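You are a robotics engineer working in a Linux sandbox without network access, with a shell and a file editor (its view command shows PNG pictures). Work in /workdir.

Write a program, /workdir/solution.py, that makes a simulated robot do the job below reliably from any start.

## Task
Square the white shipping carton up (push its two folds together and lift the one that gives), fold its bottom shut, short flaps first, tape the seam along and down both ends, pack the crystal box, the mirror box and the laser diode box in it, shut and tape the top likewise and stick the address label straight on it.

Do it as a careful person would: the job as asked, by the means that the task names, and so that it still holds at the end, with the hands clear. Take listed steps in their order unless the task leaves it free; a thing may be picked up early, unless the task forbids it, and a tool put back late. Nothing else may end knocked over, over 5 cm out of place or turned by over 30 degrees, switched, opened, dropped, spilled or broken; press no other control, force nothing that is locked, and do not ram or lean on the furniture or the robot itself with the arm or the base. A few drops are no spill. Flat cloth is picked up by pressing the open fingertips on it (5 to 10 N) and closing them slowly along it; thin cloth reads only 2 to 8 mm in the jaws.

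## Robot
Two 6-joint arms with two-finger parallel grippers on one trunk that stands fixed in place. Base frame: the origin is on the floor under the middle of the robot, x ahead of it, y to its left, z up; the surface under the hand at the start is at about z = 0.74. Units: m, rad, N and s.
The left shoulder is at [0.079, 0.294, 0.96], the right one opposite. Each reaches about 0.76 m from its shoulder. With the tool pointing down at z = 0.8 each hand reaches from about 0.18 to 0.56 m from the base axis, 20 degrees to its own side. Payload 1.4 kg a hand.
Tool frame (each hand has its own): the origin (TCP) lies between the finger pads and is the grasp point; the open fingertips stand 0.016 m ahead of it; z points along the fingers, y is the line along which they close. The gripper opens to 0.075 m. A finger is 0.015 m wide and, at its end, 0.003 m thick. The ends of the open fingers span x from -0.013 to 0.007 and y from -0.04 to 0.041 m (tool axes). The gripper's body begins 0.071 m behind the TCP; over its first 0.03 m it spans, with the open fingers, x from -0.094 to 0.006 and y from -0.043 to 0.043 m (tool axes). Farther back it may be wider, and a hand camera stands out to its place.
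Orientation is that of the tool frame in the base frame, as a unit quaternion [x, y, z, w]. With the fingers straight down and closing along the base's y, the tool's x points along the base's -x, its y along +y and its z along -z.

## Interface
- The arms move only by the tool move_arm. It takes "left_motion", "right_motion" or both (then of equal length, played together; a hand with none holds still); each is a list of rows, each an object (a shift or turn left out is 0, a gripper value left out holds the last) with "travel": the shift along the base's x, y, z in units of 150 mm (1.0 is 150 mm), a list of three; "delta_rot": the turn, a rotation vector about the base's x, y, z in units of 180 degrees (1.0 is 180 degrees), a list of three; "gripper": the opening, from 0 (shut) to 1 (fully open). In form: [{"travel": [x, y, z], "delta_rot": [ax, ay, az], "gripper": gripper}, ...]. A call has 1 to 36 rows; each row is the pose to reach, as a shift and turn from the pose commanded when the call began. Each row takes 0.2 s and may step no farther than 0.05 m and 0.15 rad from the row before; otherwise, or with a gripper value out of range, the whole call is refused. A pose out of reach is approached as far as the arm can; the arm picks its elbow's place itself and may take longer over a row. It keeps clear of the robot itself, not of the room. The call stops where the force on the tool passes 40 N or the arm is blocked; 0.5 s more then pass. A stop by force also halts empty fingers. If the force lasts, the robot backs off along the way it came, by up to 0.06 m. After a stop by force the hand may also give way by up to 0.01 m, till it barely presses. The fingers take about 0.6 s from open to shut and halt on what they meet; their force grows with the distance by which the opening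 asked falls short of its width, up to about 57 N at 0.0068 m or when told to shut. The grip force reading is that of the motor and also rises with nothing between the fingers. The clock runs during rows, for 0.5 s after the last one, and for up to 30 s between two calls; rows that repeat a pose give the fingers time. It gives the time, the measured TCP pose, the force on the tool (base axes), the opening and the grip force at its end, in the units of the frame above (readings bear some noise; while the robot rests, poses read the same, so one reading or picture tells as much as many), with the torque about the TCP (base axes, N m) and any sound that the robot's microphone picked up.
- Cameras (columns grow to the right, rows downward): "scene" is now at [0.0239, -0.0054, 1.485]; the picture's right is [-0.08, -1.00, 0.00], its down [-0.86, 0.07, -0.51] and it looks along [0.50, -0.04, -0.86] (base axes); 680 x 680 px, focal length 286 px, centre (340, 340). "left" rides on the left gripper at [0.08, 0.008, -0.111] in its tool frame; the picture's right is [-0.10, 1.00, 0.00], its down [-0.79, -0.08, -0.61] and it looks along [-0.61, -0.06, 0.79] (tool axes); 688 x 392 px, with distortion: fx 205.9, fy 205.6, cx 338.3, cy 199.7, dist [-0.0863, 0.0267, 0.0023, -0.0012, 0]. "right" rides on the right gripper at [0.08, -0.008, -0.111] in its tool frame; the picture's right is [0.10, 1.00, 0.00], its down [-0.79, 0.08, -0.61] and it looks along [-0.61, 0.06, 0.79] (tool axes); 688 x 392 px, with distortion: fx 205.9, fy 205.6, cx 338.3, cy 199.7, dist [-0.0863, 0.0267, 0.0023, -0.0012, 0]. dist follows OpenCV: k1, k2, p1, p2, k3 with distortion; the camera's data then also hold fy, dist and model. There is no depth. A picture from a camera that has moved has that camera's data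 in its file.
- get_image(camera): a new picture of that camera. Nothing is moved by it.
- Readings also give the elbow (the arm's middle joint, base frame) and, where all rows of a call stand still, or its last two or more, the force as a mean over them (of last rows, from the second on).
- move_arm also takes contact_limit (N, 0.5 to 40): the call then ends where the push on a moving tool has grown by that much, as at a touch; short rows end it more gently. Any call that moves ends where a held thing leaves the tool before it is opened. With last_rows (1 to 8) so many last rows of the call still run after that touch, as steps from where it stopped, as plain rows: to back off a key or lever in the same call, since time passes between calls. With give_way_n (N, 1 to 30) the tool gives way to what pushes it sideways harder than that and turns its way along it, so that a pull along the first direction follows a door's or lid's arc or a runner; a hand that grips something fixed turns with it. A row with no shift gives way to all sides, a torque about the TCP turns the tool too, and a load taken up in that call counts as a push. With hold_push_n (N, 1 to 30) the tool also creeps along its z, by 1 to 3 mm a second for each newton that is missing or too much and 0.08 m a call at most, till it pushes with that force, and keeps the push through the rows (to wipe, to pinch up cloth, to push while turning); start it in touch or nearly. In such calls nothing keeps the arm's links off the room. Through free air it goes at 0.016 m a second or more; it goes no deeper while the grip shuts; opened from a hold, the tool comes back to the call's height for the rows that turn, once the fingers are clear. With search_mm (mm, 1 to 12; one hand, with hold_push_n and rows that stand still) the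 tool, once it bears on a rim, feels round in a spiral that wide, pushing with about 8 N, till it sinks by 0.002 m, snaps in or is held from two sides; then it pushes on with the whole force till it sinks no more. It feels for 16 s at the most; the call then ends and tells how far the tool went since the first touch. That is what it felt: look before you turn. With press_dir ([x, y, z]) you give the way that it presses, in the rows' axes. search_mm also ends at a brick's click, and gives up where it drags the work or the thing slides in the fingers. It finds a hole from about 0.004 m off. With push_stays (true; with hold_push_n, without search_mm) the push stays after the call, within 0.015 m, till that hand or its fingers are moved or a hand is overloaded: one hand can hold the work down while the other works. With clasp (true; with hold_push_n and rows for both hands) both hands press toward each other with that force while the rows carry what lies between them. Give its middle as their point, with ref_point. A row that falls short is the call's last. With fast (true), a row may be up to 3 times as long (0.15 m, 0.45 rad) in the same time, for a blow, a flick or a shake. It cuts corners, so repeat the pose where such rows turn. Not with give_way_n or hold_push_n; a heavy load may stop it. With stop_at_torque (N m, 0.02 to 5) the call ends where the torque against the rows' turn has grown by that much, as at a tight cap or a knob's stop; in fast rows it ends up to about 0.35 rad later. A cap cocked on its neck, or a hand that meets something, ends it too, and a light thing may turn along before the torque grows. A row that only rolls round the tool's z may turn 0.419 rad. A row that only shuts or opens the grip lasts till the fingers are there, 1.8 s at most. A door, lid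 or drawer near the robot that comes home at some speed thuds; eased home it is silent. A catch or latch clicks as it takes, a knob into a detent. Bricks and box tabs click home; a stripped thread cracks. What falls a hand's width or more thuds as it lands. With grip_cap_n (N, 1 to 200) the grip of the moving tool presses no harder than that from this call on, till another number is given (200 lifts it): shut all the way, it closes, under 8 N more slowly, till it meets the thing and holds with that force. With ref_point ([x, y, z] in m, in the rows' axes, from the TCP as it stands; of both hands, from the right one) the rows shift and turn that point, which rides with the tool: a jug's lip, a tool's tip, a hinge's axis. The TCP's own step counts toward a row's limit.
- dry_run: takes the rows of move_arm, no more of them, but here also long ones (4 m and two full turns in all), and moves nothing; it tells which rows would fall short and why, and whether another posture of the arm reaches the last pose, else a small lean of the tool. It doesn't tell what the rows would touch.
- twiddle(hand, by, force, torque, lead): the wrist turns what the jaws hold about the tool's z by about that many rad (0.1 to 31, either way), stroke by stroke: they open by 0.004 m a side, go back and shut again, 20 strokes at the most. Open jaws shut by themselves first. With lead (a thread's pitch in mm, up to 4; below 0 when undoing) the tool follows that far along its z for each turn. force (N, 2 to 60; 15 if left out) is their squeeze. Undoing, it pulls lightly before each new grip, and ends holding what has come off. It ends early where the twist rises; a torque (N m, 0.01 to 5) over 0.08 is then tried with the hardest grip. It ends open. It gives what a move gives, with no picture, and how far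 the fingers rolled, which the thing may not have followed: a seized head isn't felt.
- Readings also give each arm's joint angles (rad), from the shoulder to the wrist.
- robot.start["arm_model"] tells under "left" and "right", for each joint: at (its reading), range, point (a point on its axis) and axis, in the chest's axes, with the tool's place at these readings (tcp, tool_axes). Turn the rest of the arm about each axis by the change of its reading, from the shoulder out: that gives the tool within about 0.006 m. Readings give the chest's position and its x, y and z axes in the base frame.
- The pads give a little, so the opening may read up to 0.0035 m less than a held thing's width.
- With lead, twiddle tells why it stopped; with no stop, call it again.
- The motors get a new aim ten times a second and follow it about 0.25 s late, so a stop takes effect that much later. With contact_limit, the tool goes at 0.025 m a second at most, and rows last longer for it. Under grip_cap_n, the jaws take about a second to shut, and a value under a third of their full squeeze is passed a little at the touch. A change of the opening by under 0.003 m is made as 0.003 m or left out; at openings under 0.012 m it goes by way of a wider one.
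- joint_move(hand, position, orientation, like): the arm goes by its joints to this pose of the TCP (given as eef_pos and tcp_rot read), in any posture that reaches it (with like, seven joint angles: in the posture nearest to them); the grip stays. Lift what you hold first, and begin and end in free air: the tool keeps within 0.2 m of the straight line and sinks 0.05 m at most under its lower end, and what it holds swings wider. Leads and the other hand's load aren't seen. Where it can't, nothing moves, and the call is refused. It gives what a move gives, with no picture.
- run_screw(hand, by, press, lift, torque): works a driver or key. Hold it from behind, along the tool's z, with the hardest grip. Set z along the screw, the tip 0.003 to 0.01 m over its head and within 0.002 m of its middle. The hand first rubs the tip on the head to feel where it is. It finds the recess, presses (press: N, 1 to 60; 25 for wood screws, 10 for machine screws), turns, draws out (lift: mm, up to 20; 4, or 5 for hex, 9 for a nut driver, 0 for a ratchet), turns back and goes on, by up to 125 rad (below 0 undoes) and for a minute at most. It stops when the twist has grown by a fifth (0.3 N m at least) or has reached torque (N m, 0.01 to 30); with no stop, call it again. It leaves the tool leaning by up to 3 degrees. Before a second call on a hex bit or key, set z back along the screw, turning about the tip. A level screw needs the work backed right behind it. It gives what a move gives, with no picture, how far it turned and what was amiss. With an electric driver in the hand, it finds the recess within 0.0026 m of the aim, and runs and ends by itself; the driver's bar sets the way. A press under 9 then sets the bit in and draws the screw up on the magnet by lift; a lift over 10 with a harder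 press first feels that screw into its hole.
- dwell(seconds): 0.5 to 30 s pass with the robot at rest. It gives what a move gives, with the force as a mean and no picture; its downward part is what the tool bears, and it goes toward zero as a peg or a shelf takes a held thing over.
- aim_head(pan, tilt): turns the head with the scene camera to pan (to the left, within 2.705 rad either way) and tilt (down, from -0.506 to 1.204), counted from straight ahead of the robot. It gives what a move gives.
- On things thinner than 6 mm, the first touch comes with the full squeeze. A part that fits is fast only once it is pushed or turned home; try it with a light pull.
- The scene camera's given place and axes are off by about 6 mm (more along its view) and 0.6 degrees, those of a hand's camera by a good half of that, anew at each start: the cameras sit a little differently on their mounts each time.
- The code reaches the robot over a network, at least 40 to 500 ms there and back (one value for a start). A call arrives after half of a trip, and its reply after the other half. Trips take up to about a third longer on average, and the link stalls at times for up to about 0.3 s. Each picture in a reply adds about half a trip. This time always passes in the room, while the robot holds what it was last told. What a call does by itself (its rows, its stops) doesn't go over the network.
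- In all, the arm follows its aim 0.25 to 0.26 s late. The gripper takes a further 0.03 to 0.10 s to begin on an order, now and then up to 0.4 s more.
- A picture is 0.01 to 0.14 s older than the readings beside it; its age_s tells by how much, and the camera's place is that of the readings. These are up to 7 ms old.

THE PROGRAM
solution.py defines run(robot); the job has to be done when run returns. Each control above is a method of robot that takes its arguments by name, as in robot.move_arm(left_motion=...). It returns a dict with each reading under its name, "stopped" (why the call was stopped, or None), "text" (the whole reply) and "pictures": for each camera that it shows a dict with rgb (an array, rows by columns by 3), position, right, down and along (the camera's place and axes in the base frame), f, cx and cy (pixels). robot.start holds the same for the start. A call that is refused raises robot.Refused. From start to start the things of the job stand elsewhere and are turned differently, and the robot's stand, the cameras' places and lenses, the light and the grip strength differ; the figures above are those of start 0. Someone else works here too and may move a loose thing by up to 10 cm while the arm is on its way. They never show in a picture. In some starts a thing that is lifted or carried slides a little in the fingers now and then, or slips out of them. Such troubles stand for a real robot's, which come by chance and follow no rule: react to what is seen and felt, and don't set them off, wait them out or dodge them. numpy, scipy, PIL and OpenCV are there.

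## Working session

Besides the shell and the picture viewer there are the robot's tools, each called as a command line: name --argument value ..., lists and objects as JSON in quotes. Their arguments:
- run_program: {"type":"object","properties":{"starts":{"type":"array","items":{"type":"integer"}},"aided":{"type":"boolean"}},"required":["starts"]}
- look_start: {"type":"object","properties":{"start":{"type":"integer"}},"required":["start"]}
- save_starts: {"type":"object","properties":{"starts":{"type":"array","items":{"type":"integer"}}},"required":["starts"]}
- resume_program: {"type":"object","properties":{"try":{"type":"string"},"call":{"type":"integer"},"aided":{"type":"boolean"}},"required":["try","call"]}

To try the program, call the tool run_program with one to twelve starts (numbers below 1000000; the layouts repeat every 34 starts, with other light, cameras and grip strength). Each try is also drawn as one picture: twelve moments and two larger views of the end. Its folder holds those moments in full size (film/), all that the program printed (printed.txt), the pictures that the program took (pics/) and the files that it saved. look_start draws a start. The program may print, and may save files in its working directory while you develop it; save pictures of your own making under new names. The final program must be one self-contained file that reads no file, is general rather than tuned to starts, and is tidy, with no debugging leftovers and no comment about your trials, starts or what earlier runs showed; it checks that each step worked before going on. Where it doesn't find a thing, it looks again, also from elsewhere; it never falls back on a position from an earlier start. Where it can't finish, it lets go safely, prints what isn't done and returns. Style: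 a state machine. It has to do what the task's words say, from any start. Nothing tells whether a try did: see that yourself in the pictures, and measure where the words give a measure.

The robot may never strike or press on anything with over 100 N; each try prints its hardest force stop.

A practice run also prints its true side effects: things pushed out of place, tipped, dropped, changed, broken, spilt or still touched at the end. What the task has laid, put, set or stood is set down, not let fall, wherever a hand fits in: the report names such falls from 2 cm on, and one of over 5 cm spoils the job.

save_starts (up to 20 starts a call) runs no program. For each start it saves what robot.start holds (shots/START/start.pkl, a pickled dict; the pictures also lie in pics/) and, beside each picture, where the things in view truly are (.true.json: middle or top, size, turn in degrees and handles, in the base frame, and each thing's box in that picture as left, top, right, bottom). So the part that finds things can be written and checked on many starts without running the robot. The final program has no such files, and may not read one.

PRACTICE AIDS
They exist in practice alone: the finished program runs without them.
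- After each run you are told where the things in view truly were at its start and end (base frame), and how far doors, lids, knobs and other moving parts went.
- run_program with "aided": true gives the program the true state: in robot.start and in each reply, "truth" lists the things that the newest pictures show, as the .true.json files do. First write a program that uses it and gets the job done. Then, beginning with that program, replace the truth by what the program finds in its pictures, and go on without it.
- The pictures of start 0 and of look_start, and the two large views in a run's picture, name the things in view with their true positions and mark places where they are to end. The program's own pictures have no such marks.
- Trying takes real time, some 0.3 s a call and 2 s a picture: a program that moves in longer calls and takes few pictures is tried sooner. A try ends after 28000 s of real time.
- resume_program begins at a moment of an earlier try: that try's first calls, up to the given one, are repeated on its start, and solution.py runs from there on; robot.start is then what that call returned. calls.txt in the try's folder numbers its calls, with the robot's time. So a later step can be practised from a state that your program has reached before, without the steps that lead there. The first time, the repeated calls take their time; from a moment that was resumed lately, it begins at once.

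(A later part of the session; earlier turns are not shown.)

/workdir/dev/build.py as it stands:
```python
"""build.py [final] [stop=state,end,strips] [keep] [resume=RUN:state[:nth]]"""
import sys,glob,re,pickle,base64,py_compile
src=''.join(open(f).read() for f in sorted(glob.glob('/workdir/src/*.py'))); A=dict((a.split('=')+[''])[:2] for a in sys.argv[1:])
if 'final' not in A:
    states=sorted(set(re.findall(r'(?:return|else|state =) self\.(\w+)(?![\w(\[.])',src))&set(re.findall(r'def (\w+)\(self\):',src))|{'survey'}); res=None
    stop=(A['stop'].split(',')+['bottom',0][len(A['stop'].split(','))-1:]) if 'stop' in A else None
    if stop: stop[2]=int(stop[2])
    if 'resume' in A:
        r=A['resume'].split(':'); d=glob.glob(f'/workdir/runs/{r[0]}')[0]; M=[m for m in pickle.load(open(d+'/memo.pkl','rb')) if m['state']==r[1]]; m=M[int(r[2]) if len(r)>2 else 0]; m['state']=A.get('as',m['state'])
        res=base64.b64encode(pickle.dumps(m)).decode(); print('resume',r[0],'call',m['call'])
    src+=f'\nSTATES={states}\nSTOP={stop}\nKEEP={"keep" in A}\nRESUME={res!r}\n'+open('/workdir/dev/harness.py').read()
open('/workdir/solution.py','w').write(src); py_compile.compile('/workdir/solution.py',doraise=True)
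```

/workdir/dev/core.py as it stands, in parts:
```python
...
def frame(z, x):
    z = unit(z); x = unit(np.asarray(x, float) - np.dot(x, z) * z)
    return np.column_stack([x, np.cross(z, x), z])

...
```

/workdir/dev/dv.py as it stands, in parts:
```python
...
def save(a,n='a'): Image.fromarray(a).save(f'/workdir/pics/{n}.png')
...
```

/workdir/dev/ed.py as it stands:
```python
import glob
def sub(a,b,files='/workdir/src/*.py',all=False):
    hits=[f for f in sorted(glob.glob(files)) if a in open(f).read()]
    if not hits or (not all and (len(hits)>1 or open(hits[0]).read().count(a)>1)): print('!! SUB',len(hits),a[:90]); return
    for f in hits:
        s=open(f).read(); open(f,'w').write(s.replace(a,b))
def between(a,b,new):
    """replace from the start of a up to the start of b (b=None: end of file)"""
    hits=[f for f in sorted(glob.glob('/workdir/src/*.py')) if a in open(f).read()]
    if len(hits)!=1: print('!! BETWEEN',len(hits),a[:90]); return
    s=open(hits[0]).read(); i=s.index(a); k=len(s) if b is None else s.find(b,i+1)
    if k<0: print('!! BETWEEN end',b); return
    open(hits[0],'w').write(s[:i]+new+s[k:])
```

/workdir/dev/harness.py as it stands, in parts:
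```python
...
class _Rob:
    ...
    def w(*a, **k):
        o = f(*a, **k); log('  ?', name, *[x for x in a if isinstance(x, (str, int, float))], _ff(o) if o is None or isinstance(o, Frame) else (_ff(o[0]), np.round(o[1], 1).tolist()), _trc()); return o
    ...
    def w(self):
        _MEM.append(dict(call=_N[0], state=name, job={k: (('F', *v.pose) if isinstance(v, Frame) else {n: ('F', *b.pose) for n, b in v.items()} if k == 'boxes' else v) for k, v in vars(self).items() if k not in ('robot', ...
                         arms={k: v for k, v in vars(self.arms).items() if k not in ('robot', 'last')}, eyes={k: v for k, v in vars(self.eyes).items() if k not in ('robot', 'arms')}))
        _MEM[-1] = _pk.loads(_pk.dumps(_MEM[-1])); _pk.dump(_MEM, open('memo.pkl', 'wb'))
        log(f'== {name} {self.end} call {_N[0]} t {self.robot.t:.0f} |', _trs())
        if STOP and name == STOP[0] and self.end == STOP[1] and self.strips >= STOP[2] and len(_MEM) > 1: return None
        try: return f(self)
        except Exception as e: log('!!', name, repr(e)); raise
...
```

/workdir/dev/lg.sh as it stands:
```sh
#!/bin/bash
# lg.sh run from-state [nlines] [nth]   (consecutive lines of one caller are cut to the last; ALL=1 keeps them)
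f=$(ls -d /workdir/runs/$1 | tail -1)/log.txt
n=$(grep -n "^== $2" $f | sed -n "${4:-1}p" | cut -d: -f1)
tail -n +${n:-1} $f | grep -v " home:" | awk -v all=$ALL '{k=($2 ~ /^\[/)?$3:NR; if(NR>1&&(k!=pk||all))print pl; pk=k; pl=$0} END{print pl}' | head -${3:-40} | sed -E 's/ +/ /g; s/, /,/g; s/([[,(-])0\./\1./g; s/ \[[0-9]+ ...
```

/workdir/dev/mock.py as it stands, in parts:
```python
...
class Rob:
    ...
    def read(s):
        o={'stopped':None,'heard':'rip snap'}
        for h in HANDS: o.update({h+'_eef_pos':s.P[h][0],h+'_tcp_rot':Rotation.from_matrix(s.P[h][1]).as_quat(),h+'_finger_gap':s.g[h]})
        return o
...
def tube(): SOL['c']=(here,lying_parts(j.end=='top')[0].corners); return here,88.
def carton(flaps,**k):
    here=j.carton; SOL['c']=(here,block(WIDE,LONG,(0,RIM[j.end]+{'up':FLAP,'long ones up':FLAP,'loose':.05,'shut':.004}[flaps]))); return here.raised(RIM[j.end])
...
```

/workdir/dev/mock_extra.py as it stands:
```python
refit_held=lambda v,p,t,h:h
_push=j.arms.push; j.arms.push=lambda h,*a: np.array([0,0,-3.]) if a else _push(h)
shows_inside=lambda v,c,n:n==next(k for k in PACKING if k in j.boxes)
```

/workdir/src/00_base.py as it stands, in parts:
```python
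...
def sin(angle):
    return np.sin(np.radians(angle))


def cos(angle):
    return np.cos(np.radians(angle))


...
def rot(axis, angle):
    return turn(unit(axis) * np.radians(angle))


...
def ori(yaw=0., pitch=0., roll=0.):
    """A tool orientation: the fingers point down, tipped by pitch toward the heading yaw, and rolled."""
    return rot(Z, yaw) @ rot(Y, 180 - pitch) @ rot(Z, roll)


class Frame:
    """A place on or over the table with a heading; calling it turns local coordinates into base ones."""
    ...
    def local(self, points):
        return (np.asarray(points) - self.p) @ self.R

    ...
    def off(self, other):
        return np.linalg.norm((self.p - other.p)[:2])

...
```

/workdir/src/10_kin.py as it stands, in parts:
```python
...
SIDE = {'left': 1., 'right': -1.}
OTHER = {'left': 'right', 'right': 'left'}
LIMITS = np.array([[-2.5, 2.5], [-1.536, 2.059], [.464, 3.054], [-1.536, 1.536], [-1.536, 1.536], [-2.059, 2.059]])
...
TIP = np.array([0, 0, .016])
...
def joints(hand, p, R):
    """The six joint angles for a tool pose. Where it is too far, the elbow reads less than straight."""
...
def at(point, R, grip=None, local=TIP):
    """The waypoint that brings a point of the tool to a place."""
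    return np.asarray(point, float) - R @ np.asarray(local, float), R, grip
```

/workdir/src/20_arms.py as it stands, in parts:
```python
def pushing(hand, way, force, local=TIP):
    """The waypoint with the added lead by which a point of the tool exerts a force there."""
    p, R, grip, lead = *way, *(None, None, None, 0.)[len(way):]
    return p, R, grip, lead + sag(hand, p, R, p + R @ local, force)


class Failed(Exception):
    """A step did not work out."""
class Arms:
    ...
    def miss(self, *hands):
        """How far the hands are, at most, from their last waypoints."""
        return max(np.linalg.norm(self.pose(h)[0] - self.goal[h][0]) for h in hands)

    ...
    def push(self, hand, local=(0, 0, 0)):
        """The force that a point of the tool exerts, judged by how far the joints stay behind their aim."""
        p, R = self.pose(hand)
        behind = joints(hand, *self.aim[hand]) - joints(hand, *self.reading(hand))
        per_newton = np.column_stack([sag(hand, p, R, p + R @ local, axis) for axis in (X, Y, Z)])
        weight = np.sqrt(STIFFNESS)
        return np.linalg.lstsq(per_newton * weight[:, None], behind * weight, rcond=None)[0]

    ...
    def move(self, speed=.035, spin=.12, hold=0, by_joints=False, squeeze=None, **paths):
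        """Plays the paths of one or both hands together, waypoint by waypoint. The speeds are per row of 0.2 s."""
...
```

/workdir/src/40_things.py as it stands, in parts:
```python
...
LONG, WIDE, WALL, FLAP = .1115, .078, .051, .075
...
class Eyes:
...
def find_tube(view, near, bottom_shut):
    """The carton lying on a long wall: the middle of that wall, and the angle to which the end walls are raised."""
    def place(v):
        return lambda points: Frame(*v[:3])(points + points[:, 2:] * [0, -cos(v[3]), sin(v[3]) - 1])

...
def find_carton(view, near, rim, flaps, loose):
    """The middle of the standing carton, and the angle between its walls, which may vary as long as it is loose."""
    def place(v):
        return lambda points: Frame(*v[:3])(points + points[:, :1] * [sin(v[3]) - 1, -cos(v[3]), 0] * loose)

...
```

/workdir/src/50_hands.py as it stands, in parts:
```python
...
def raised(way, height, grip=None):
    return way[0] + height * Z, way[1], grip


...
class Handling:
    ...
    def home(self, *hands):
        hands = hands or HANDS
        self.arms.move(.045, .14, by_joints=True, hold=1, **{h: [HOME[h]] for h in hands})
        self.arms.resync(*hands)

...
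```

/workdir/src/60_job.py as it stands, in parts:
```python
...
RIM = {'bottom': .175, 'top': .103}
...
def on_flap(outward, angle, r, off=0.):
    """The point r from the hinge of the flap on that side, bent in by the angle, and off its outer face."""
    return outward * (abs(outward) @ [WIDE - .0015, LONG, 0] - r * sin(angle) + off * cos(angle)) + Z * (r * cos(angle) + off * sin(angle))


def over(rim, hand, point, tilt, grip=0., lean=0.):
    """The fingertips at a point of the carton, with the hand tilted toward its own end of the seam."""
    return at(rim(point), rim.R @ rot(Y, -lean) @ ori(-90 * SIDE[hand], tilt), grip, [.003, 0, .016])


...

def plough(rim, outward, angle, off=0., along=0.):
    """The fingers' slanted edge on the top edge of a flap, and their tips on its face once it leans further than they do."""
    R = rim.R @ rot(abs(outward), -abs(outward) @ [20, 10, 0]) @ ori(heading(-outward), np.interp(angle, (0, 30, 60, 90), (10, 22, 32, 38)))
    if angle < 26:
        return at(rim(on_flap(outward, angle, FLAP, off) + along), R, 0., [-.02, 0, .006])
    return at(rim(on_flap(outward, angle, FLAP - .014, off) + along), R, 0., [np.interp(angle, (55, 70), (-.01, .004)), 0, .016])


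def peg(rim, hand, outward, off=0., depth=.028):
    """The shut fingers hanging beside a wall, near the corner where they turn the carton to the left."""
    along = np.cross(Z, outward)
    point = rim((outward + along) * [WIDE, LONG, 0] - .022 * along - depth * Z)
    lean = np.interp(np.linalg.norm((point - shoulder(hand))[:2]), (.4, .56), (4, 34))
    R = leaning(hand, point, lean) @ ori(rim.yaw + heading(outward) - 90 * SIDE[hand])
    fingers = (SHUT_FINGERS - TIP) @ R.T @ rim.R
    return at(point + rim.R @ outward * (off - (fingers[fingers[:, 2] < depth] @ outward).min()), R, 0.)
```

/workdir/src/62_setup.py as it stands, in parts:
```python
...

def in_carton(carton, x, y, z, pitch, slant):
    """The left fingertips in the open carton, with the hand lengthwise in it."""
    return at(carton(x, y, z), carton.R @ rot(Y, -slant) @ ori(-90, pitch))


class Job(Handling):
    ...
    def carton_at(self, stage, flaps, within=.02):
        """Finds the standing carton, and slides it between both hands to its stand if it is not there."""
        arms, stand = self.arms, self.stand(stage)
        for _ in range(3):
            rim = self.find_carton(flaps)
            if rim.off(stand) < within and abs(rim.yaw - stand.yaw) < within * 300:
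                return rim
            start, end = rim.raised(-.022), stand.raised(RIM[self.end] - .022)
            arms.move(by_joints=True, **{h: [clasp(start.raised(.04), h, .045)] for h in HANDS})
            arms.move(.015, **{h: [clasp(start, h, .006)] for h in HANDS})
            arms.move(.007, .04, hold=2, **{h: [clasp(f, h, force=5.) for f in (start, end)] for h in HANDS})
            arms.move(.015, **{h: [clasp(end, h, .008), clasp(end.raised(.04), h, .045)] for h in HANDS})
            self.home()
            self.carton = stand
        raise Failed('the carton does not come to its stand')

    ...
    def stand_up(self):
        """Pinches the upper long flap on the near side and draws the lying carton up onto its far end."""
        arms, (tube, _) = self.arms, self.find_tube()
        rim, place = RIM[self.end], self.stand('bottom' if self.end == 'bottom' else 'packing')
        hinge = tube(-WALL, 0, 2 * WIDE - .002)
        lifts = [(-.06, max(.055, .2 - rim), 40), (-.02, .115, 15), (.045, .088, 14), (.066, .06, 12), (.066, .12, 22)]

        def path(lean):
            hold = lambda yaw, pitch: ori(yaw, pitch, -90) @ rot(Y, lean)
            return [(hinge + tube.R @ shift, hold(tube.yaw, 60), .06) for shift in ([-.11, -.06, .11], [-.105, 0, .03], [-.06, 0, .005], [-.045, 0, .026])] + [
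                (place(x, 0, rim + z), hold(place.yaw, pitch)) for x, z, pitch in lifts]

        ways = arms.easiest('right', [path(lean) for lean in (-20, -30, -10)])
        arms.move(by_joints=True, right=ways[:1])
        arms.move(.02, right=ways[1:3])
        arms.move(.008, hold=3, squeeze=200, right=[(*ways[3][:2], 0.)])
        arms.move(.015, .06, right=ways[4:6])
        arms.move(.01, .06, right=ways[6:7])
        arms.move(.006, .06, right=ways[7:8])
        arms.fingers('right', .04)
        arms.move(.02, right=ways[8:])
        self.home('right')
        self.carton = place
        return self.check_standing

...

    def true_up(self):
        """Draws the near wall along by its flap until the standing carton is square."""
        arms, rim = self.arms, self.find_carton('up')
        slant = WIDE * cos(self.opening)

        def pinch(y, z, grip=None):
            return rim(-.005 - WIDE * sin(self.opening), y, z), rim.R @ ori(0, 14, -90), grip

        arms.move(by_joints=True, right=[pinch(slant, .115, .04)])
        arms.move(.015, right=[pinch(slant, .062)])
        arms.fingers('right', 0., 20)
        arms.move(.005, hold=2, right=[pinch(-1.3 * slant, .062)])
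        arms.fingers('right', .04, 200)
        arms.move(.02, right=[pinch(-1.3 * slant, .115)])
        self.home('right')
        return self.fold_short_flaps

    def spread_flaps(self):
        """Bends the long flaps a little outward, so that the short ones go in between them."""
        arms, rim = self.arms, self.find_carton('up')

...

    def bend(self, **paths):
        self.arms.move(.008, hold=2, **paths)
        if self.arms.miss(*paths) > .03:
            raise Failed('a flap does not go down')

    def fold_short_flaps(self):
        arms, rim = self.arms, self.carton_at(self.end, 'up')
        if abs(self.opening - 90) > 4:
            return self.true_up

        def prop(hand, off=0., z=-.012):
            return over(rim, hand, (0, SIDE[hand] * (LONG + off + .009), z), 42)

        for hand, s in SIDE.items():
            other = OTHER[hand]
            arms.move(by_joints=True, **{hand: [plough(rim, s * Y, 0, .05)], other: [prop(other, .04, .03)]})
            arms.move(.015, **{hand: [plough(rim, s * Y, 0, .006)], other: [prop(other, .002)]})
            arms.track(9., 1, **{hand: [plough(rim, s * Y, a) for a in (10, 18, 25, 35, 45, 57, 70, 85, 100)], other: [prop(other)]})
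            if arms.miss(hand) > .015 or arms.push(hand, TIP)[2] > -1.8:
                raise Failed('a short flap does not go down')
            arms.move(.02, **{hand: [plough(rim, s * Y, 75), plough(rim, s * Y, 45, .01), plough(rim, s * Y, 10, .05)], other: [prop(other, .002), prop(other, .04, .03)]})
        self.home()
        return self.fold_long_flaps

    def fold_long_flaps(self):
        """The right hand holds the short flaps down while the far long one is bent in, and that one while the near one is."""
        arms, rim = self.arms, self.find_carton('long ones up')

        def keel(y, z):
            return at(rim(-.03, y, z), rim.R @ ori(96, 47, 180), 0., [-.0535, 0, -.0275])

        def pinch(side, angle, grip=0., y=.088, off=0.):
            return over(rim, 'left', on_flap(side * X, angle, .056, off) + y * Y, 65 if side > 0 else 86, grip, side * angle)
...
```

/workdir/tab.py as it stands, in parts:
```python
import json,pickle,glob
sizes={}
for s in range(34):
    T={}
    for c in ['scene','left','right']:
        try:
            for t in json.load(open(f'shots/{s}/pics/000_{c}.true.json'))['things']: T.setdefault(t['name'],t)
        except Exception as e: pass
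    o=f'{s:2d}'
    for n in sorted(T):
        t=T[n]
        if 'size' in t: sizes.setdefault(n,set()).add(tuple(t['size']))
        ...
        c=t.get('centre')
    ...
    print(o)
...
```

```bash
cd /workdir; cat > /tmp/e.py <<'E'
import sys; sys.path.insert(0,'dev')
from ed import *
between('def plough(', 'def peg(', '''def poke(rim, hand, angle, off=0., force=0.):
    """The shut fingertips on the short flap at the hand's end, about square to it."""
    outward, stages = SIDE[hand] * Y, (0, 20, 55, 97)
    way = over(rim, hand, on_flap(outward, angle, .055, off + .002), np.interp(angle, stages, (58, 55, 30, 15)), 0., np.interp(angle, stages, (0, 4, 12, 12)))
    return pushing(hand, way, force * rim.R @ (-cos(angle + 6) * outward - sin(angle + 6) * Z))


def prop(rim, hand, off=0., force=0.):
    """The shut fingertips against the end wall at the hand's end."""
    s = SIDE[hand]
    way = at(rim(0, s * (LONG + off + .002), -.016 + max(off - .01, 0)), rim.R @ ori(-90 * s, 62, -90 * s), 0.)
    return pushing(hand, way, -s * force * rim.R[:, 1])


''')
between('    def true_up(self):', '    def bend(self', '''    def true_up(self):
        """Pinches both long flaps and draws the loose carton square, and onto its stand."""
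        arms, rim, opening = self.arms, self.find_carton('up'), self.opening
        stand = self.stand('bottom').raised(RIM['bottom'])

        def pinches(frame, angle, *steps):
            return {h: [(frame(-s * WIDE * sin(angle) - .011, s * (WIDE * cos(angle) + .03), z), frame.R @ ori(0, pitch, 90 * s) @ rot(Y, -25), grip)
                        for z, pitch, grip in steps] for h, s in SIDE.items()}

        arms.move(by_joints=True, **pinches(rim, opening, (.12, 18, .04)))
        arms.move(.015, **pinches(rim, opening, (.06, 11, .04)))
        arms.move(hold=3, squeeze=20, **pinches(rim, opening, (.06, 11, 0.)))
        arms.move(.005, .04, hold=2, **pinches(stand, 90 + 2 * np.sign(90 - opening), (.06, 11, 0.)))
        arms.move(hold=3, squeeze=200, **pinches(stand, 90, (.06, 11, .04)))
        arms.move(.02, **pinches(stand, 90, (.12, 18, .04)))
        self.home()
        self.carton = self.stand('bottom')
        return self.fold_short_flaps

''')
between('    def fold_short_flaps(self):', '    def fold_long_flaps', '''    def fold_short_flaps(self):
        """Bends each short flap past level, since it springs back, while the other hand props the carton."""
        arms, rim = self.arms, self.find_carton('up') if self.end == 'bottom' else self.carton_at('top', 'up')
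        if abs(self.opening - 90) > 3.5 or not stands_at(rim, self.stand(self.end), .025):
            return self.true_up
        strokes = ((6, 1.8), (14, 3.8), (28, 4.4), (45, 4.4), (62, 4.4), (80, 4.4), (97, 4.4))
        for hand, other in OTHER.items():
            arms.move(by_joints=True, **{hand: [poke(rim, hand, 0, .05)], other: [prop(rim, other, .05)]})
            arms.move(.015, **{hand: [poke(rim, hand, 0, .004)], other: [prop(rim, other, .002)]})
            for angle, force in strokes:
                arms.move(.006, .06, hold=2 * (angle == 97), **{hand: [poke(rim, hand, angle, 0, force)],
                                             other: [prop(rim, other, 0, force * max(cos(angle + 6), 0))]})
            if arms.miss(hand) > .015 or arms.push(hand, TIP)[2] > -1.8:
                raise Failed('a short flap does not go down')
            arms.move(.015, **{hand: [raised(poke(rim, hand, 85), .01), raised(poke(rim, hand, 55), .045), poke(rim, hand, 20, .06)],
                               other: [prop(rim, other, .002), prop(rim, other, .01), prop(rim, other, .05)]})
        self.home()
        return self.fold_long_flaps

''')
sub('''            if rim.off(stand) < within and abs(rim.yaw - stand.yaw) < within * 300:
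''','''            if stands_at(rim, stand, within):
''')
sub('''def in_carton(carton''','''def stands_at(carton, stand, within):
    return carton.off(stand) < within and abs(carton.yaw - stand.yaw) < within * 300


def in_carton(carton''')
sub('''        arms, (tube, _) = self.arms, self.find_tube()
''','''        arms, (tube, opening) = self.arms, self.find_tube()
''')
sub('''        hinge = tube(-WALL, 0, 2 * WIDE - .002)
        lifts = [(-.06, max(.055, .2 - rim), 40), (-.02, .115, 15), (.045, .088, 14), (.066, .06, 12), (.066, .12, 22)]
''','''        hinge, pivot = tube(-WALL, -.15 * cos(opening), 2 * WIDE - .002), Frame(*tube(tube.local(place.p) * X)[:2], tube.yaw)
        lifts = [(pivot, -.06, max(.055, .2 - rim), 40), (pivot, -.02, .115, 15), (pivot, .045, .088, 14), (place, .066, .06, 12), (place, .066, .12, 22)]
''')
sub('''(place(x, 0, rim + z), hold(place.yaw, pitch)) for x, z, pitch in lifts]''','''(frame(x, 0, rim + z), hold(frame.yaw, pitch)) for frame, x, z, pitch in lifts]''')
E
python3 /tmp/e.py; echo bottom; python3 dev/mock.py true_up,fold_short_flaps bottom .005 .015 0; echo top; SET="j.carton_at=lambda st,fl,*a:j.find_carton(fl)" python3 dev/mock.py fold_short_flaps top .02 -.035 0; python3 dev/mock.py stand_up bottom .01 .03 5
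```

```text
bottom
margin, carton(min,end), table, feeder
true_up:1205 l[11,19,33,99,99]pi+ r[12,17,21,99,99] 
home:794 l[10,19,99,99,99]pi+ r[12,18,99,99,99] 
fold_short_flaps:1227 l[12,45,45,99,99] r[-2,50,50,99,99]pi+ 
fold_short_flaps:1228 l[33,0,0,99,99] r[1,2,2,99,99]pi+ 
fold_short_flaps:1234 l[31,-65,33,99,99] r[-2,1,50,99,99]pi+ 
fold_short_flaps:1227 l[27,33,50,99,99] r[-3,44,44,99,99]pi+ 
fold_short_flaps:1228 l[27,2,2,99,95] r[1,0,0,99,99]pi+ 
fold_short_flaps:1230 l[29,0,0,99,95] r[10,-67,-67,99,99]pi+ 
fold_short_flaps:1234 l[27,1,50,99,92] r[1,-65,33,99,99]pi+ 
home:794 l[10,60,99,99,99]pi+ r[2,50,99,99,99]pi+ 
top
margin, carton(min,end), table, feeder
fold_short_flaps:1227 l[14,45,45,99,65] r[-4,50,50,99,99]ro- 
fold_short_flaps:1228 l[36,0,0,99,65] r[1,2,2,84,99]ro- 
fold_short_flaps:1234 l[33,-65,33,99,89] r[-4,1,50,84,99]pi+ 
fold_short_flaps:1227 l[29,33,50,99,59] r[-6,44,44,99,99]ro- 
fold_short_flaps:1228 l[30,2,2,84,56] r[1,0,0,99,99]ro- 
fold_short_flaps:1230 l[32,0,0,84,56] r[5,-67,-67,96,99]ro- 
fold_short_flaps:1234 l[29,1,50,84,52] r[-1,-65,32,99,99]pi+ 
home:794 l[10,63,99,99,73]pi+ r[7,48,99,99,99]pi+ 
margin, carton(min,end), table, feeder
```

```bash
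cd /workdir; cat > /tmp/t.py <<'E'
import glob
exec(''.join(open(f).read() for f in sorted(glob.glob('/workdir/src/[0-9]*.py'))))
def m(h,*w):
    q=joints(h,*w[:2]); d=np.minimum(q-LIMITS[:,0],LIMITS[:,1]-q); return f'{np.degrees(d.min()):.0f}j{d.argmin()}'
h='right'
for name,rim in (('bottom',Frame(.415,-.09,0,.915)),('top',Frame(.43,-.14,0,.843))):
  for off in (0,.04):
    for hd in (90,78):
      print(name,off,hd,'prop',[ (r,m(h,*at(rim(0,-LONG-off,-.016+off),ori(hd,62,r)))) for r in (0,30,60,90,120,150,180,-150)])
  for off in (0,.04):
    print(name,'poke',[(hd,t,l,m(h,*at(rim(on_flap(-Y,0,.055,off)),rot(Y,-l)@ori(hd,t)))) for hd in (90,78) for t in (50,58) for l in (0,8)])
E
python3 /tmp/t.py
```

```text
bottom 0 90 prop [(0, '14j5'), (30, '21j3'), (60, '20j3'), (90, '20j3'), (120, '21j3'), (150, '23j3'), (180, '25j3'), (-150, '25j5')]
bottom 0 78 prop [(0, '26j4'), (30, '26j4'), (60, '26j4'), (90, '26j4'), (120, '26j4'), (150, '26j4'), (180, '26j4'), (-150, '1j5')]
bottom 0.04 90 prop [(0, '2j5'), (30, '1j3'), (60, '1j3'), (90, '1j3'), (120, '3j3'), (150, '5j3'), (180, '7j3'), (-150, '8j3')]
bottom 0.04 78 prop [(0, '25j5'), (30, '25j3'), (60, '24j3'), (90, '24j3'), (120, '25j3'), (150, '27j3'), (180, '27j4'), (-150, '16j5')]
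bottom poke [(90, 50, 0, '13j3'), (90, 50, 8, '23j3'), (90, 58, 0, '10j3'), (90, 58, 8, '17j5'), (78, 50, 0, '30j3'), (78, 50, 8, '39j4'), (78, 58, 0, '31j4'), (78, 58, 8, '30j4')]
bottom poke [(90, 50, 0, '4j3'), (90, 50, 8, '14j3'), (90, 58, 0, '-1j3'), (90, 58, 8, '5j5'), (78, 50, 0, '21j3'), (78, 50, 8, '31j3'), (78, 58, 0, '20j3'), (78, 58, 8, '27j5')]
top 0 90 prop [(0, '0j5'), (30, '18j3'), (60, '16j3'), (90, '15j3'), (120, '16j3'), (150, '18j3'), (180, '20j3'), (-150, '23j3')]
top 0 78 prop [(0, '22j5'), (30, '26j4'), (60, '26j4'), (90, '26j4'), (120, '27j4'), (150, '27j4'), (180, '27j4'), (-150, '17j5')]
top 0.04 90 prop [(0, '-9j5'), (30, '1j3'), (60, '-1j3'), (90, '-2j3'), (120, '-0j3'), (150, '2j3'), (180, '5j3'), (-150, '7j3')]
top 0.04 78 prop [(0, '10j5'), (30, '22j3'), (60, '21j3'), (90, '21j3'), (120, '21j3'), (150, '23j3'), (180, '26j3'), (-150, '28j3')]
top poke [(90, 50, 0, '13j5'), (90, 50, 8, '12j5'), (90, 58, 0, '5j5'), (90, 58, 8, '3j5'), (78, 50, 0, '31j5'), (78, 50, 8, '31j5'), (78, 58, 0, '26j5'), (78, 58, 8, '25j5')]
top poke [(90, 50, 0, '5j5'), (90, 50, 8, '2j5'), (90, 58, 0, '-4j5'), (90, 58, 8, '-7j5'), (78, 50, 0, '22j5'), (78, 50, 8, '20j5'), (78, 58, 0, '14j5'), (78, 58, 8, '12j5')]
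```

```bash
cd /workdir; cat > /tmp/e.py <<'E'
import sys; sys.path.insert(0,'dev')
from ed import *
between('def poke(', 'def prop(', '''def poke(rim, hand, angle, off=0., force=0.):
    """The shut fingertips on the short flap at the hand's end, about square to it."""
    s = SIDE[hand]
    yaw, tilt, lean = (np.interp(angle, (0, 20, 55, 97), values) for values in ((79, 80, 86, 88), (60, 56, 30, 15), (0, 0, 9, 12)))
    way = at(rim(on_flap(s * Y, angle, .055, off + .002)), rim.R @ rot(Y, -lean) @ ori(-s * yaw, tilt), 0.)
    return pushing(hand, way, force * rim.R @ [0, -s * cos(angle + 6), -sin(angle + 6)])


''')
sub("ori(-90 * s, 62, -90 * s)","ori(-80 * s, 64, -90 * s)")
E
python3 /tmp/e.py; echo bottom; python3 dev/mock.py fold_short_flaps bottom .005 .015 0; echo top; SET="j.carton_at=lambda st,fl,*a:j.find_carton(fl)" python3 dev/mock.py fold_short_flaps top .02 -.035 0;  python3 dev/build.py stop=tape,bottom,0 resume=091_start0:fold_short_flaps
```

```text
bottom
margin, carton(min,end), table, feeder
home:794 l[10,59,99,99,99]pi+ r[12,52,99,99,99] 
top
margin, carton(min,end), table, feeder
fold_short_flaps:1228 l[15,46,46,99,57] r[10,49,49,99,99]ro- 
fold_short_flaps:1235 l[34,-64,33,99,86] r[10,0,49,84,99]pi+ 
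fold_short_flaps:1228 l[33,34,49,99,59] r[7,46,46,99,99]ro- 
fold_short_flaps:1229 l[34,1,1,84,47] r[9,0,0,99,99]ro- 
home:794 l[10,62,99,99,65]pi+ r[12,50,99,99,99] 
resume 091_start0 call 106
```

resume_program --try "091_start0" --call 106 --aided true

```text
start 0: the program ran to its end; ended at 319 s after 71 calls; force stops 0; side effects: none; picture: runs/092_start0/film.png
truly, at the start (base frame, m): white shipping carton middle [0.437, -0.125, 0.742], turned -103.0 degrees; crystal box middle [0.468, 0.185, 0.757], turned 37.0 degrees; white shipping carton inside top [0.394, -0.115, 0.818], turned -103.0 degrees; mirror box middle [0.447, 0.085, 0.757], turned 26.0 degrees; laser diode box middle [0.326, 0.143, 0.755], turned 22.0 degrees; address label middle [0.585, 0.142, 0.815], turned -89.0 degrees; white shipping carton front bottom flap middle [0.35, -0.105, 0.742], turned to 0.0 degrees (shut 90.0, open 0.0); white shipping carton left bottom flap middle [0.362, -0.072, 0.748], turned to 0.0 degrees (shut 90.0, open 0.0); white shipping carton back bottom flap middle [0.316, -0.251, 0.751], turned to 0.0 degrees (shut 90.0, open 0.0); white shipping carton left wall middle [0.445, -0.091, 0.748], turned to 2.0 degrees (shut 90.0, open 0.0); white shipping carton back wall middle [0.403, -0.271, 0.751], turned to 178.0 degrees (shut 90.0, open 0.0); white shipping carton left top flap middle [0.528, -0.11, 0.748], turned to 0.0 degrees (shut 90.0, open 0.0); white shipping carton front top flap middle [0.523, -0.145, 0.742], turned to 0.0 degrees (shut 90.0, open 0.0); white shipping carton back top flap middle [0.489, -0.291, 0.751], turned to 0.0 degrees (shut 90.0, open 0.0); label feeder middle [0.611, 0.142, 0.777], turned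 -89.0 degrees
truly, at the end (base frame, m): white shipping carton middle [0.327, -0.072, 0.866], turned -91.0 degrees; crystal box middle [0.468, 0.185, 0.757], turned 37.0 degrees; white shipping carton inside top [0.403, -0.073, 0.911], turned -91.0 degrees; mirror box middle [0.391, 0.297, 0.757], turned 0.0 degrees; laser diode box middle [0.326, 0.143, 0.755], turned 22.0 degrees; address label middle [0.585, 0.142, 0.815], turned -89.0 degrees; red tape gun middle [0.383, -0.549, 0.769], turned -111.0 degrees; white shipping carton left wall middle [0.406, 0.039, 0.866], turned to 90.1 degrees (shut 90.0, open 0.0); white shipping carton left bottom flap middle [0.405, 0.001, 0.915], turned to 87.1 degrees (shut 90.0, open 0.0); white shipping carton right wall middle [0.401, -0.185, 0.866], turned to 90.1 degrees (shut 90.0, open 0.0); white shipping carton left top flap middle [0.406, 0.038, 0.782], turned to 1.3 degrees (shut 90.0, open 0.0); white shipping carton right bottom flap middle [0.402, -0.147, 0.915], turned to 86.8 degrees (shut 90.0, open 0.0); white shipping carton front bottom flap middle [0.353, -0.072, 0.944], turned to 44.5 degrees (shut 90.0, open 0.0); white shipping carton right top flap middle [0.401, -0.185, 0.782], turned to -0.0 degrees (shut 90.0, open 0.0); white shipping carton back bottom flap middle [0.451, -0.074, 0.941], turned to 50.5 degrees (shut 90.0, open 0.0); white shipping carton front top flap middle [0.327, -0.072, 0.778], turned to 1.2 degrees (shut 90.0, open 0.0)
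truly, parts that move: white shipping carton front bottom flap turns from 90 (shut) to 0 (open) degrees: 0 at the start, -1.2 to 87.8 on the way, 44.5 at the end; white shipping carton left bottom flap turns from 90 (shut) to 0 (open) degrees: 0 at the start, 0 to 98.1 on the way, 87.1 at the end; white shipping carton back bottom flap turns from 90 (shut) to 0 (open) degrees: 0 at the start, -20.5 to 90.3 on the way, 50.5 at the end; white shipping carton left wall turns from 90 (shut) to 0 (open) degrees: 2 at the start, 2 to 135 on the way, 90.1 at the end; white shipping carton back wall turns from 90 (shut) to 0 (open) degrees: 178 at the start, 45 to 178 on the way, 89.9 at the end; white shipping carton left top flap turns from 90 (shut) to 0 (open) degrees: 0 at the start, 0 to 1.9 on the way, 1.3 at the end; white shipping carton front top flap turns from 90 (shut) to 0 (open) degrees: 0 at the start, 0 to 5.1 on the way, 1.2 at the end; white shipping carton back top flap turns from 90 (shut) to 0 (open) degrees: 0 at the start, -0.7 to 1.6 on the way, -0.1 at the end
The job is at its end.
```

```bash
cd /workdir; ALL=1 dev/lg.sh '092*' fold_short_flaps 24; dev/lg.sh '092*' fold_long_flaps 30
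```

```text
== fold_short_flaps bottom call 106 t 186 | 
 ? find_carton 0.175 up True ('(.407,-.077,.0)',88.6) T(.405,-.076,.0)
 108 :1228 l e[0,2,0] F[0,-1,-1] g0 r e[-1,-2,0] F[1,1,-1] g0 m17 | C[.328,-.076,.866] y-90 t90 w89
 109 :1229 l e[0,1,-1] F[0,-1,0] g0 r e[-1,-1,-5] F[0,0,1] g0 | C[.328,-.076,.866] y-90 t90 w89
 110 :1231 l e[0,1,1] F[0,-2,-1] g0 r e[-1,-1,-2] F[0,2,0] g0 | C[.329,-.076,.866] y-90 t90 w89 leb=8
 111 :1231 l e[-2,0,1] F[0,-4,-2] g0 r e[-1,0,1] F[0,4,0] g0 | C[.328,-.075,.866] y-90 t90 w89 leb=14
 112 :1231 l e[-3,-1,-1] F[0,-3,-2] g0 r e[-1,0,1] F[0,4,0] g0 | C[.328,-.075,.866] y-90 t90 w89 leb=29
 113 :1231 l e[-3,-2,-2] F[0,-2,-3] g0 r e[-1,0,0] F[0,3,0] g0 | C[.328,-.075,.866] y-90 t90 w89 leb=46
 114 :1231 l e[-4,-1,-1] F[0,-2,-4] g0 r e[0,0,-1] F[0,2,0] g0 | C[.328,-.075,.866] y-90 t90 w89 leb=59
 115 :1231 l e[-4,0,0] F[0,0,-5] g0 r e[-1,-1,0] F[0,1,0] g0 | C[.328,-.075,.866] y-90 t90 w89 leb=77
 116 :1231 l e[-4,3,-1] F[0,1,-4] g0 r e[-1,-1,0] F[0,1,0] g0 | C[.328,-.074,.868] y-90 t90 rz0.869 w89 leb=97
 117 :1235 l e[0,0,-2] F[0,0,1] g0 r e[-1,1,1] F[0,-1,0] g0 m17 | C[.329,-.076,.866] y-90 t90 w89 leb=50
 118 :1228 l e[-1,0,2] F[0,0,0] g0 r e[1,0,-1] F[0,0,0] g0 m15 | C[.329,-.076,.866] y-90 t90 w89 leb=50
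 119 :1229 l e[0,1,2] F[0,-1,-1] g0 r e[-1,1,-2] F[0,-1,1] g0 | C[.329,-.076,.866] y-90 t90 w89 leb=50
 120 :1231 l e[0,2,1] F[0,-3,-1] g0 r e[-2,1,0] F[0,2,0] g0 | C[.329,-.076,.867] y-90 t90 w89 leb=50 rib=8
 121 :1231 l e[1,0,2] F[0,-4,0] g0 r e[-1,2,0] F[0,3,-1] g0 | C[.33,-.077,.866] y-90 t90 w89 leb=50 rib=16
 122 :1231 l e[1,0,2] F[0,-4,0] g0 r e[-3,1,-4] F[0,3,-1] g0 | C[.33,-.077,.866] y-90 t90 w89 leb=50 rib=30
 123 :1231 l e[0,1,1] F[0,-4,0] g0 r e[-3,1,-4] F[0,2,-2] g0 | C[.33,-.077,.866] y-90 t90 w89 leb=50 rib=47
 124 :1231 l e[0,1,1] F[0,-3,0] g0 r e[-3,-2,-2] F[0,2,-4] g0 | C[.33,-.077,.866] y-90 t90 w89 leb=50 rib=61
 125 :1231 l e[0,2,0] F[0,-1,0] g0 r e[-3,-3,1] F[1,1,-6] g0 | C[.329,-.077,.866] y-90 t90 w89 leb=50 rib=75
 126 :1231 l e[0,2,0] F[0,-1,0] g0 r e[-3,-4,0] F[0,-1,-5] g0 | C[.329,-.077,.866] y-90 t90 w89 leb=50 rib=95
 127 :1235 l e[-1,-1,-2] F[0,1,1] g0 r e[-3,0,2] F[1,0,-1] g0 m14 | C[.33,-.076,.866] y-89 t90 w88 leb=49 rib=48
== fold_long_flaps bottom call 128 t 227 | C[.33,-.076,.866] y-89 t90 w88 leb=49 rib=48
 ? find_carton 0.175 long ones up False ('(.407,-.075,-.6)',90.0) T(.406,-.075,1.0)
== fold_long_flaps bottom call 128 t 227 | C[.33,-.076,.866] y-89 t90 w88 leb=49 rib=48
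 ? find_carton 0.175 long ones up False ('(.407,-.075,-.6)',90.0) T(.406,-.075,1.0)
 130 :1260 l e[2,1,2] F[0,0,-1] g0 r e[-2,-1,-3] F[0,0,1] g0 m19 | C[.33,-.076,.866] y-89 t90 w88 leb=49 rib=48
 131 :1261 r e[0,1,-2] F[0,-1,1] g0 m15 | C[.33,-.076,.866] y-89 t90 w88 leb=49 rib=48
 135 :1262 l e[3,-5,3] F[0,0,-4] g0 r e[1,1,4] F[0,1,-2] g0 m11 | C[.33,-.076,.866] y-89 t90 w88 leb=98 rib=73
 138 :1264 r e[-1,2,0] F[0,1,-2] g0 m5 | C[.33,-.075,.866] y-89 t90 w89 leb=98 rib=102
 139 :1265 l e[-1,1,-2] F[0,0,0] g0 | C[.33,-.075,.866] y-89 t90 w88 leb=87 rib=101
 148 :1266 l e[1,0,2] F[-2,1,0] g3 | C[.327,-.075,.866] y-89 t89 w90 bab=47 leb=87 rib=101
 149 :1267 l e[0,2,1] F[1,-2,-4] g3 | C[.325,-.075,.866] y-89 t90 w90 bab=52 leb=87 rib=101 frt=3
 150 :1268 r e[1,1,-3] F[0,-2,1] g0 m18 | C[.325,-.075,.866] y-89 t90 w90 bab=52 leb=87 rib=87 frt=3
 151 :1269 r e[0,0,-1] F[0,0,0] g0 m15 | C[.325,-.075,.866] y-89 t90 w90 bab=52 leb=87 rib=87 frt=3
 152 :1217 l e[1,1,0] F[0,-1,-3] g3 m5 | C[.326,-.074,.866] y-90 t90 w90 bab=75 leb=89 rib=89
 153 :1271 r e[7,-3,-1] F[-1,0,-4] g0 | C[.326,-.074,.866] y-90 t90 w90 bab=76 leb=89 rib=89
 154 :1272 l e[0,1,-3] F[0,0,0] g28 m11 | C[.325,-.074,.866] y-90 t90 w90 bab=76 leb=89 rib=89
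 155 :1273 l e[1,-1,-1] F[-2,2,1] g28 m12 | C[.325,-.074,.866] y-90 t90 w90 bab=76 leb=89 rib=89
 156 :1217 r e[9,-5,0] F[-1,1,-9] g0 | C[.323,-.074,.866] y-89 t90 w90 bab=90 leb=90 rib=90 frt=3
 157 :1275 l e[-1,-2,1] F[0,0,0] g50 | C[.323,-.074,.866] y-89 t90 w90 bab=90 leb=90 rib=90 frt=3
 166 :1276 l e[0,-1,0] F[0,1,0] g3 m8 | C[.327,-.075,.867] y-92 t90 rz0.866 w92 bab=90 leb=90 rib=90 frb=46
 171 :1277 l e[1,2,-1] F[0,0,0] g3 m9 | C[.326,-.073,.866] y-91 t90 w91 bab=90 leb=90 rib=90 frb=40
 172 :1278 l e[0,1,-1] F[0,1,0] g40 m9 | C[.326,-.073,.866] y-91 t90 w91 bab=90 leb=90 rib=90 frb=36
 173 :1279 l e[2,-2,1] F[0,1,0] g40 m1 | C[.326,-.073,.866] y-91 t90 w91 bab=90 leb=90 rib=90 frb=36
 174 :1280 l e[1,3,1] F[0,-1,-1] g0 | C[.326,-.073,.866] y-91 t90 w91 bab=90 leb=90 rib=90 frb=36
 175 :1217 l e[-8,1,4] F[1,-1,-7] g0 | C[.327,-.073,.866] y-91 t90 w91 bab=90 leb=90 rib=90 frb=88
 176 :1282 l e[1,-1,1] F[0,0,0] g0 r e[0,1,-2] F[0,0,1] g0 | C[.327,-.072,.866] y-91 t90 w90 bab=50 leb=87 rib=87 frb=44
== tape bottom call 177 t 319 | C[.327,-.072,.866] y-91 t90 w90 bab=50 leb=87 rib=87 frb=44
END C[.327,-.072,.866] y-91 t90 w90 bab=50 leb=87 rib=87 frb=44 {'left': [-.8,1.3,-.9,5.4,3.6,1.1,21.1,-4.0,-1.5],'right': [-.1,-1.6,1.2,-2.8,.7,.1,-6.3,-2.6,-3.4]}
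```

```bash
cd /workdir; dev/lg.sh 091_start4 survey 200 | grep -n "?\|==\|!!" | head -24; ls runs/091_start4/pics | head -50 | tr '\n' ' '; cat dev/lib.py
```

```text
1:== survey bottom call 0 t 0 | 
2: ? find_flat (.484,-.174,-9.1) 
3: ? find_gun (.442,-.503,350.8) 
4: ? find_label (.523,.136,347.9) 
5: ? find_box mirror box (.280,-.000,60.7) 
6: ? find_box laser diode box (.464,.253,83.2) 
7: ? find_box crystal box (.371,.115,103.1) 
9: ? find_flat (.484,-.174,-9.1) T(.497,-.102,-10.0)
10:== make_room bottom call 32 t 49 | C[.497,-.102,.742] y-100 rz0.744 w2
11: ? find_box mirror box (.281,.002,58.0) T(.497,-.102,-10.0)
14: ? refine None T(.497,-.102,-10.0)
15:!! make_room Failed('the mirror box is no longer where it was')
22:== make_room bottom call 45 t 71 | C[.497,-.102,.742] y-100 rz0.744 w2
23: ? find_box mirror box (.280,.001,60.4) T(.497,-.102,-10.0)
26: ? refine None T(.497,-.102,-10.0)
27:!! make_room Failed('the mirror box is no longer where it was')
34:== make_room bottom call 58 t 92 | C[.497,-.102,.742] y-100 rz0.744 w2
35: ? find_box mirror box (.281,.002,58.6) T(.497,-.102,-10.0)
38: ? refine None T(.497,-.102,-10.0)
39:!! make_room Failed('the mirror box is no longer where it was')
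46:== make_room bottom call 71 t 114 | C[.497,-.102,.742] y-100 rz0.744 w2
47: ? find_box mirror box (.281,.002,58.1) T(.497,-.102,-10.0)
50: ? refine None T(.497,-.102,-10.0)
51:!! make_room Failed('the mirror box is no longer where it was')
000_left.json 000_left.png 000_right.json 000_right.png 000_scene.json 000_scene.png 003_scene.json 003_scene.png 004_scene.json 004_scene.png 005_scene.json 005_scene.png 006_scene.json 006_scene.png 007_scene.json 007_scene.png 008_scene.json 008_scene.png 009_scene.json 009_scene.png 011_left.json 011_left.png 014_left.json 014_left.png 016_left.json 016_left.png 019_left.json 019_left.png 021_left.json 021_left.png 025_right.json 025_right.png 028_right.json 028_right.png 030_right.json 030_right.png 033_right.json 033_right.png 035_right.json 035_right.png 038_scene.json 038_scene.png 039_scene.json 039_scene.png 040_scene.json 040_scene.png 044_left.json 044_left.png 055_scene.json 055_scene.png import glob,sys,pickle
exec(''.join(open(f).read() for f in sorted(glob.glob('/workdir/src/[0-5]*.py'))))
log=lambda *a:None
def views(run,cam='scene'):
    d=sorted(glob.glob(f'/workdir/runs/{run}'))[-1]; M=pickle.load(open(d+'/memo.pkl','rb'))[-1]; E=M['eyes']
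    for i,p in enumerate(pickle.load(open(d+'/pics.pkl','rb'))):
        if p['cam']!=cam or p['who'].startswith('survey') or '<survey' in p['who']: continue
        P,R=camera_pose(p['pic'],E['mount'][cam])
        if cam!='scene':
            rd=np.array(p['read'][cam+'_eef_pos']),Rotation.from_quat(p['read'][cam+'_tcp_rot']).as_matrix(); e=M['arms']['error'][cam]
            a,b=tool_pose(cam,joints(cam,*rd)+e[:6]); p['tool']=(a+e[6:],b); P,R=carry(P,R,rd,p['tool'])
        yield i,View(p['pic'],P,R).sort_colours(E['white'],E['wood']),p
```

```bash
cd /workdir; python3 -c "
from PIL import Image
a=Image.open('runs/091_start4/pics/044_left.png').convert('RGB'); b=Image.open('runs/091_start4/pics/040_scene.png').convert('RGB').crop((140,150,540,542))
c=Image.new('RGB',(1088,392)); c.paste(a,(0,0)); c.paste(b,(688,0)); c.save('/tmp/v.png')"; python3 tab.py 2>/dev/null | head -40
```

```text
 0 |crystal 0.47 0.18 37 |label f 0.61 0.14 -89 |laser d 0.33 0.14 22 |mirror  0.45 0.09 26 |shippin 0.44 -0.12 -103
 1 |crystal 0.32 0.25 158 |label f 0.61 0.10 -108 |laser d 0.31 0.02 83 |mirror  0.47 0.15 129 |tape gu 0.47 -0.45 19 |shippin 0.48 -0.11 -76
 2 |crystal 0.49 0.11 2 |label f 0.59 -0.12 -139 |laser d 0.35 -0.09 -66 |leaflet 0.45 -0.64 -136 |mirror  0.48 -0.05 -175
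 3 |crystal 0.42 0.20 -83 |laser d 0.47 0.29 -76 |mirror  0.51 0.11 -53
 4 |crystal 0.37 0.12 -167 |label f 0.55 0.13 -103 |laser d 0.46 0.25 -8 |mirror  0.28 -0.00 -119
 5 |crystal 0.31 0.12 116 |label f 0.53 0.17 -90 |laser d 0.38 0.33 46 |mirror  0.42 0.13 -150 |shippin 0.41 -0.04 -90
 6 |crystal 0.38 0.24 105 |label f 0.60 0.16 -103 |laser d 0.31 0.13 -134 |mirror  0.39 0.12 -168 |shippin 0.49 -0.07 -97
 7 |crystal 0.40 0.22 116 |label f 0.63 0.11 -88 |laser d 0.51 0.28 -29 |mirror  0.42 0.33 -42 |tape gu 0.48 -0.47 33 |shippin 0.38 -0.10 -75
 8 |crystal 0.42 0.29 -51 |label f 0.58 0.12 -83 |laser d 0.36 0.19 -13 |mirror  0.34 0.07 -61 |shippin 0.45 -0.09 -88
 9 |crystal 0.35 0.26 -124 |label f 0.47 0.23 -89 |laser d 0.26 0.19 9 |leaflet 0.70 -0.01 -98 |mirror  0.54 0.34 -179 |shippin 0.32 0.01 -84
10 |crystal 0.46 0.28 -68 |label f 0.61 0.18 -65 |laser d 0.36 0.20 -74 |mirror  0.45 0.17 85 |shippin 0.45 -0.04 -84
11 |crystal 0.37 0.24 -42 |label f 0.68 0.13 -120 |laser d 0.40 0.08 -15 |mirror  0.53 0.13 144 |tape gu 0.50 -0.46 24 |shippin 0.45 -0.10 -61
12 |crystal 0.44 0.26 11 |label f 0.60 0.15 -72 |laser d 0.44 0.13 172 |mirror  0.35 0.08 -89 |tape gu 0.47 -0.48 24
13 |crystal 0.40 0.21 -114 |label f 0.62 0.12 -111 |laser d 0.34 0.06 -13 |mirror  0.48 0.13 23
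14 |crystal 0.29 0.22 78 |label f 0.56 0.15 -97 |laser d 0.23 0.04 -24 |mirror  0.38 0.07 -153 |tape gu 0.42 -0.45 5 |shippin 0.35 -0.10 -78
15 |crystal 0.38 0.18 -33 |label f 0.44 0.32 -95 |laser d 0.23 0.19 171 |mirror  0.25 0.40 21 |tape gu 0.34 -0.36 -10 |shippin 0.31 -0.03 -68
16 |crystal 0.36 -0.05 149 |label f 0.62 0.17 -90 |laser d 0.44 0.24 61 |mirror  0.46 0.10 -125
17 |crystal 0.45 0.23 172 |label f 0.65 0.21 -103 |laser d 0.37 0.33 4 |mirror  0.36 0.20 110 |shippin 0.45 0.01 -61
18 |crystal 0.50 0.32 172 |label f 0.53 0.16 -91 |laser d 0.35 0.20 -171 |mirror  0.41 0.10 162 |shippin 0.45 -0.11 16
19 |crystal 0.38 0.08 -38 |label f 0.65 0.10 -90 |laser d 0.48 0.21 -70 |mirror  0.51 0.04 -86 |tape gu 0.54 -0.45 17
20 |crystal 0.32 0.21 171 |label f 0.60 0.12 -105 |laser d 0.46 0.20 42 |mirror  0.37 0.12 -10 |shippin 0.41 -0.11 -88
21 |crystal 0.46 0.38 -109 |label f 0.47 0.21 -92 |laser d 0.24 0.26 -59 |leaflet 0.68 -0.01 -92 |mirror  0.35 0.24 -78 |shippin 0.34 -0.02 -62
22 |crystal 0.34 0.06 5 |label f 0.57 0.24 -89 |laser d 0.40 0.18 -122 |mirror  0.47 0.06 162
23 |crystal 0.35 0.32 160 |label f 0.56 0.26 -91 |laser d 0.28 0.20 -55 |leaflet 0.68 -0.06 -87 |mirror  0.44 0.24 -12 |shippin 0.40 -0.00 -113
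24 |crystal 0.34 0.31 72 |label f 0.52 0.17 -76 |laser d 0.23 0.18 152 |mirror  0.39 0.20 -175 |shippin 0.32 0.00 -69
25 |crystal 0.40 0.15 -160 |label f 0.71 0.10 -83 |laser d 0.50 0.27 18 |mirror  0.55 0.17 -31
26 |crystal 0.47 0.25 133 |label f 0.61 0.08 -111 |laser d 0.33 0.06 -135 |mirror  0.31 0.16 -72 |tape gu 0.51 -0.51 -13 |shippin 0.43 -0.15 -80
27 |crystal 0.45 0.30 -175 |label f 0.61 0.12 -94 |laser d 0.40 0.11 3 |mirror  0.32 0.20 174
28 |crystal 0.42 0.22 -127 |label f 0.70 0.12 -98 |laser d 0.42 0.09 -60 |mirror  0.56 0.13 83
29 |crystal 0.40 0.27 -15 |label f 0.63 0.08 -97 |laser d 0.39 0.07 -96 |mirror  0.52 0.24 -128 |tape gu 0.46 -0.41 -9 |shippin 0.39 -0.16 -10
30 |crystal 0.41 0.22 -165 |label f 0.63 0.09 -103 |laser d 0.43 0.10 -30 |mirror  0.33 0.18 -108 |tape gu 0.45 -0.48 4 |shippin 0.46 -0.09 -83
31 |crystal 0.36 0.35 121 |label f 0.45 0.21 -77 |laser d 0.27 0.23 53 |mirror  0.58 0.30 22 |tape gu 0.39 -0.36 5 |shippin 0.37 -0.02 -74
32 |crystal 0.41 0.09 -82 |label f 0.59 0.13 -126 |laser d 0.32 0.11 7 |mirror  0.45 0.20 65
33 |crystal 0.47 -0.04 -64 |laser d 0.55 0.16 34 |leaflet 0.54 -0.51 -135 |mirror  0.41 0.02 141 |tape gu 0.17 -0.48 -16
address label {(0.076, 0.114, 0.0)}
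crystal box {(0.04, 0.085, 0.035)}
label feeder {(0.12, 0.118, 0.075)}
laser diode box {(0.045, 0.065, 0.03)}
mirror box {(0.05, 0.05, 0.035)}
white shipping carton {(0.22, 0.101, 0.004)}
```

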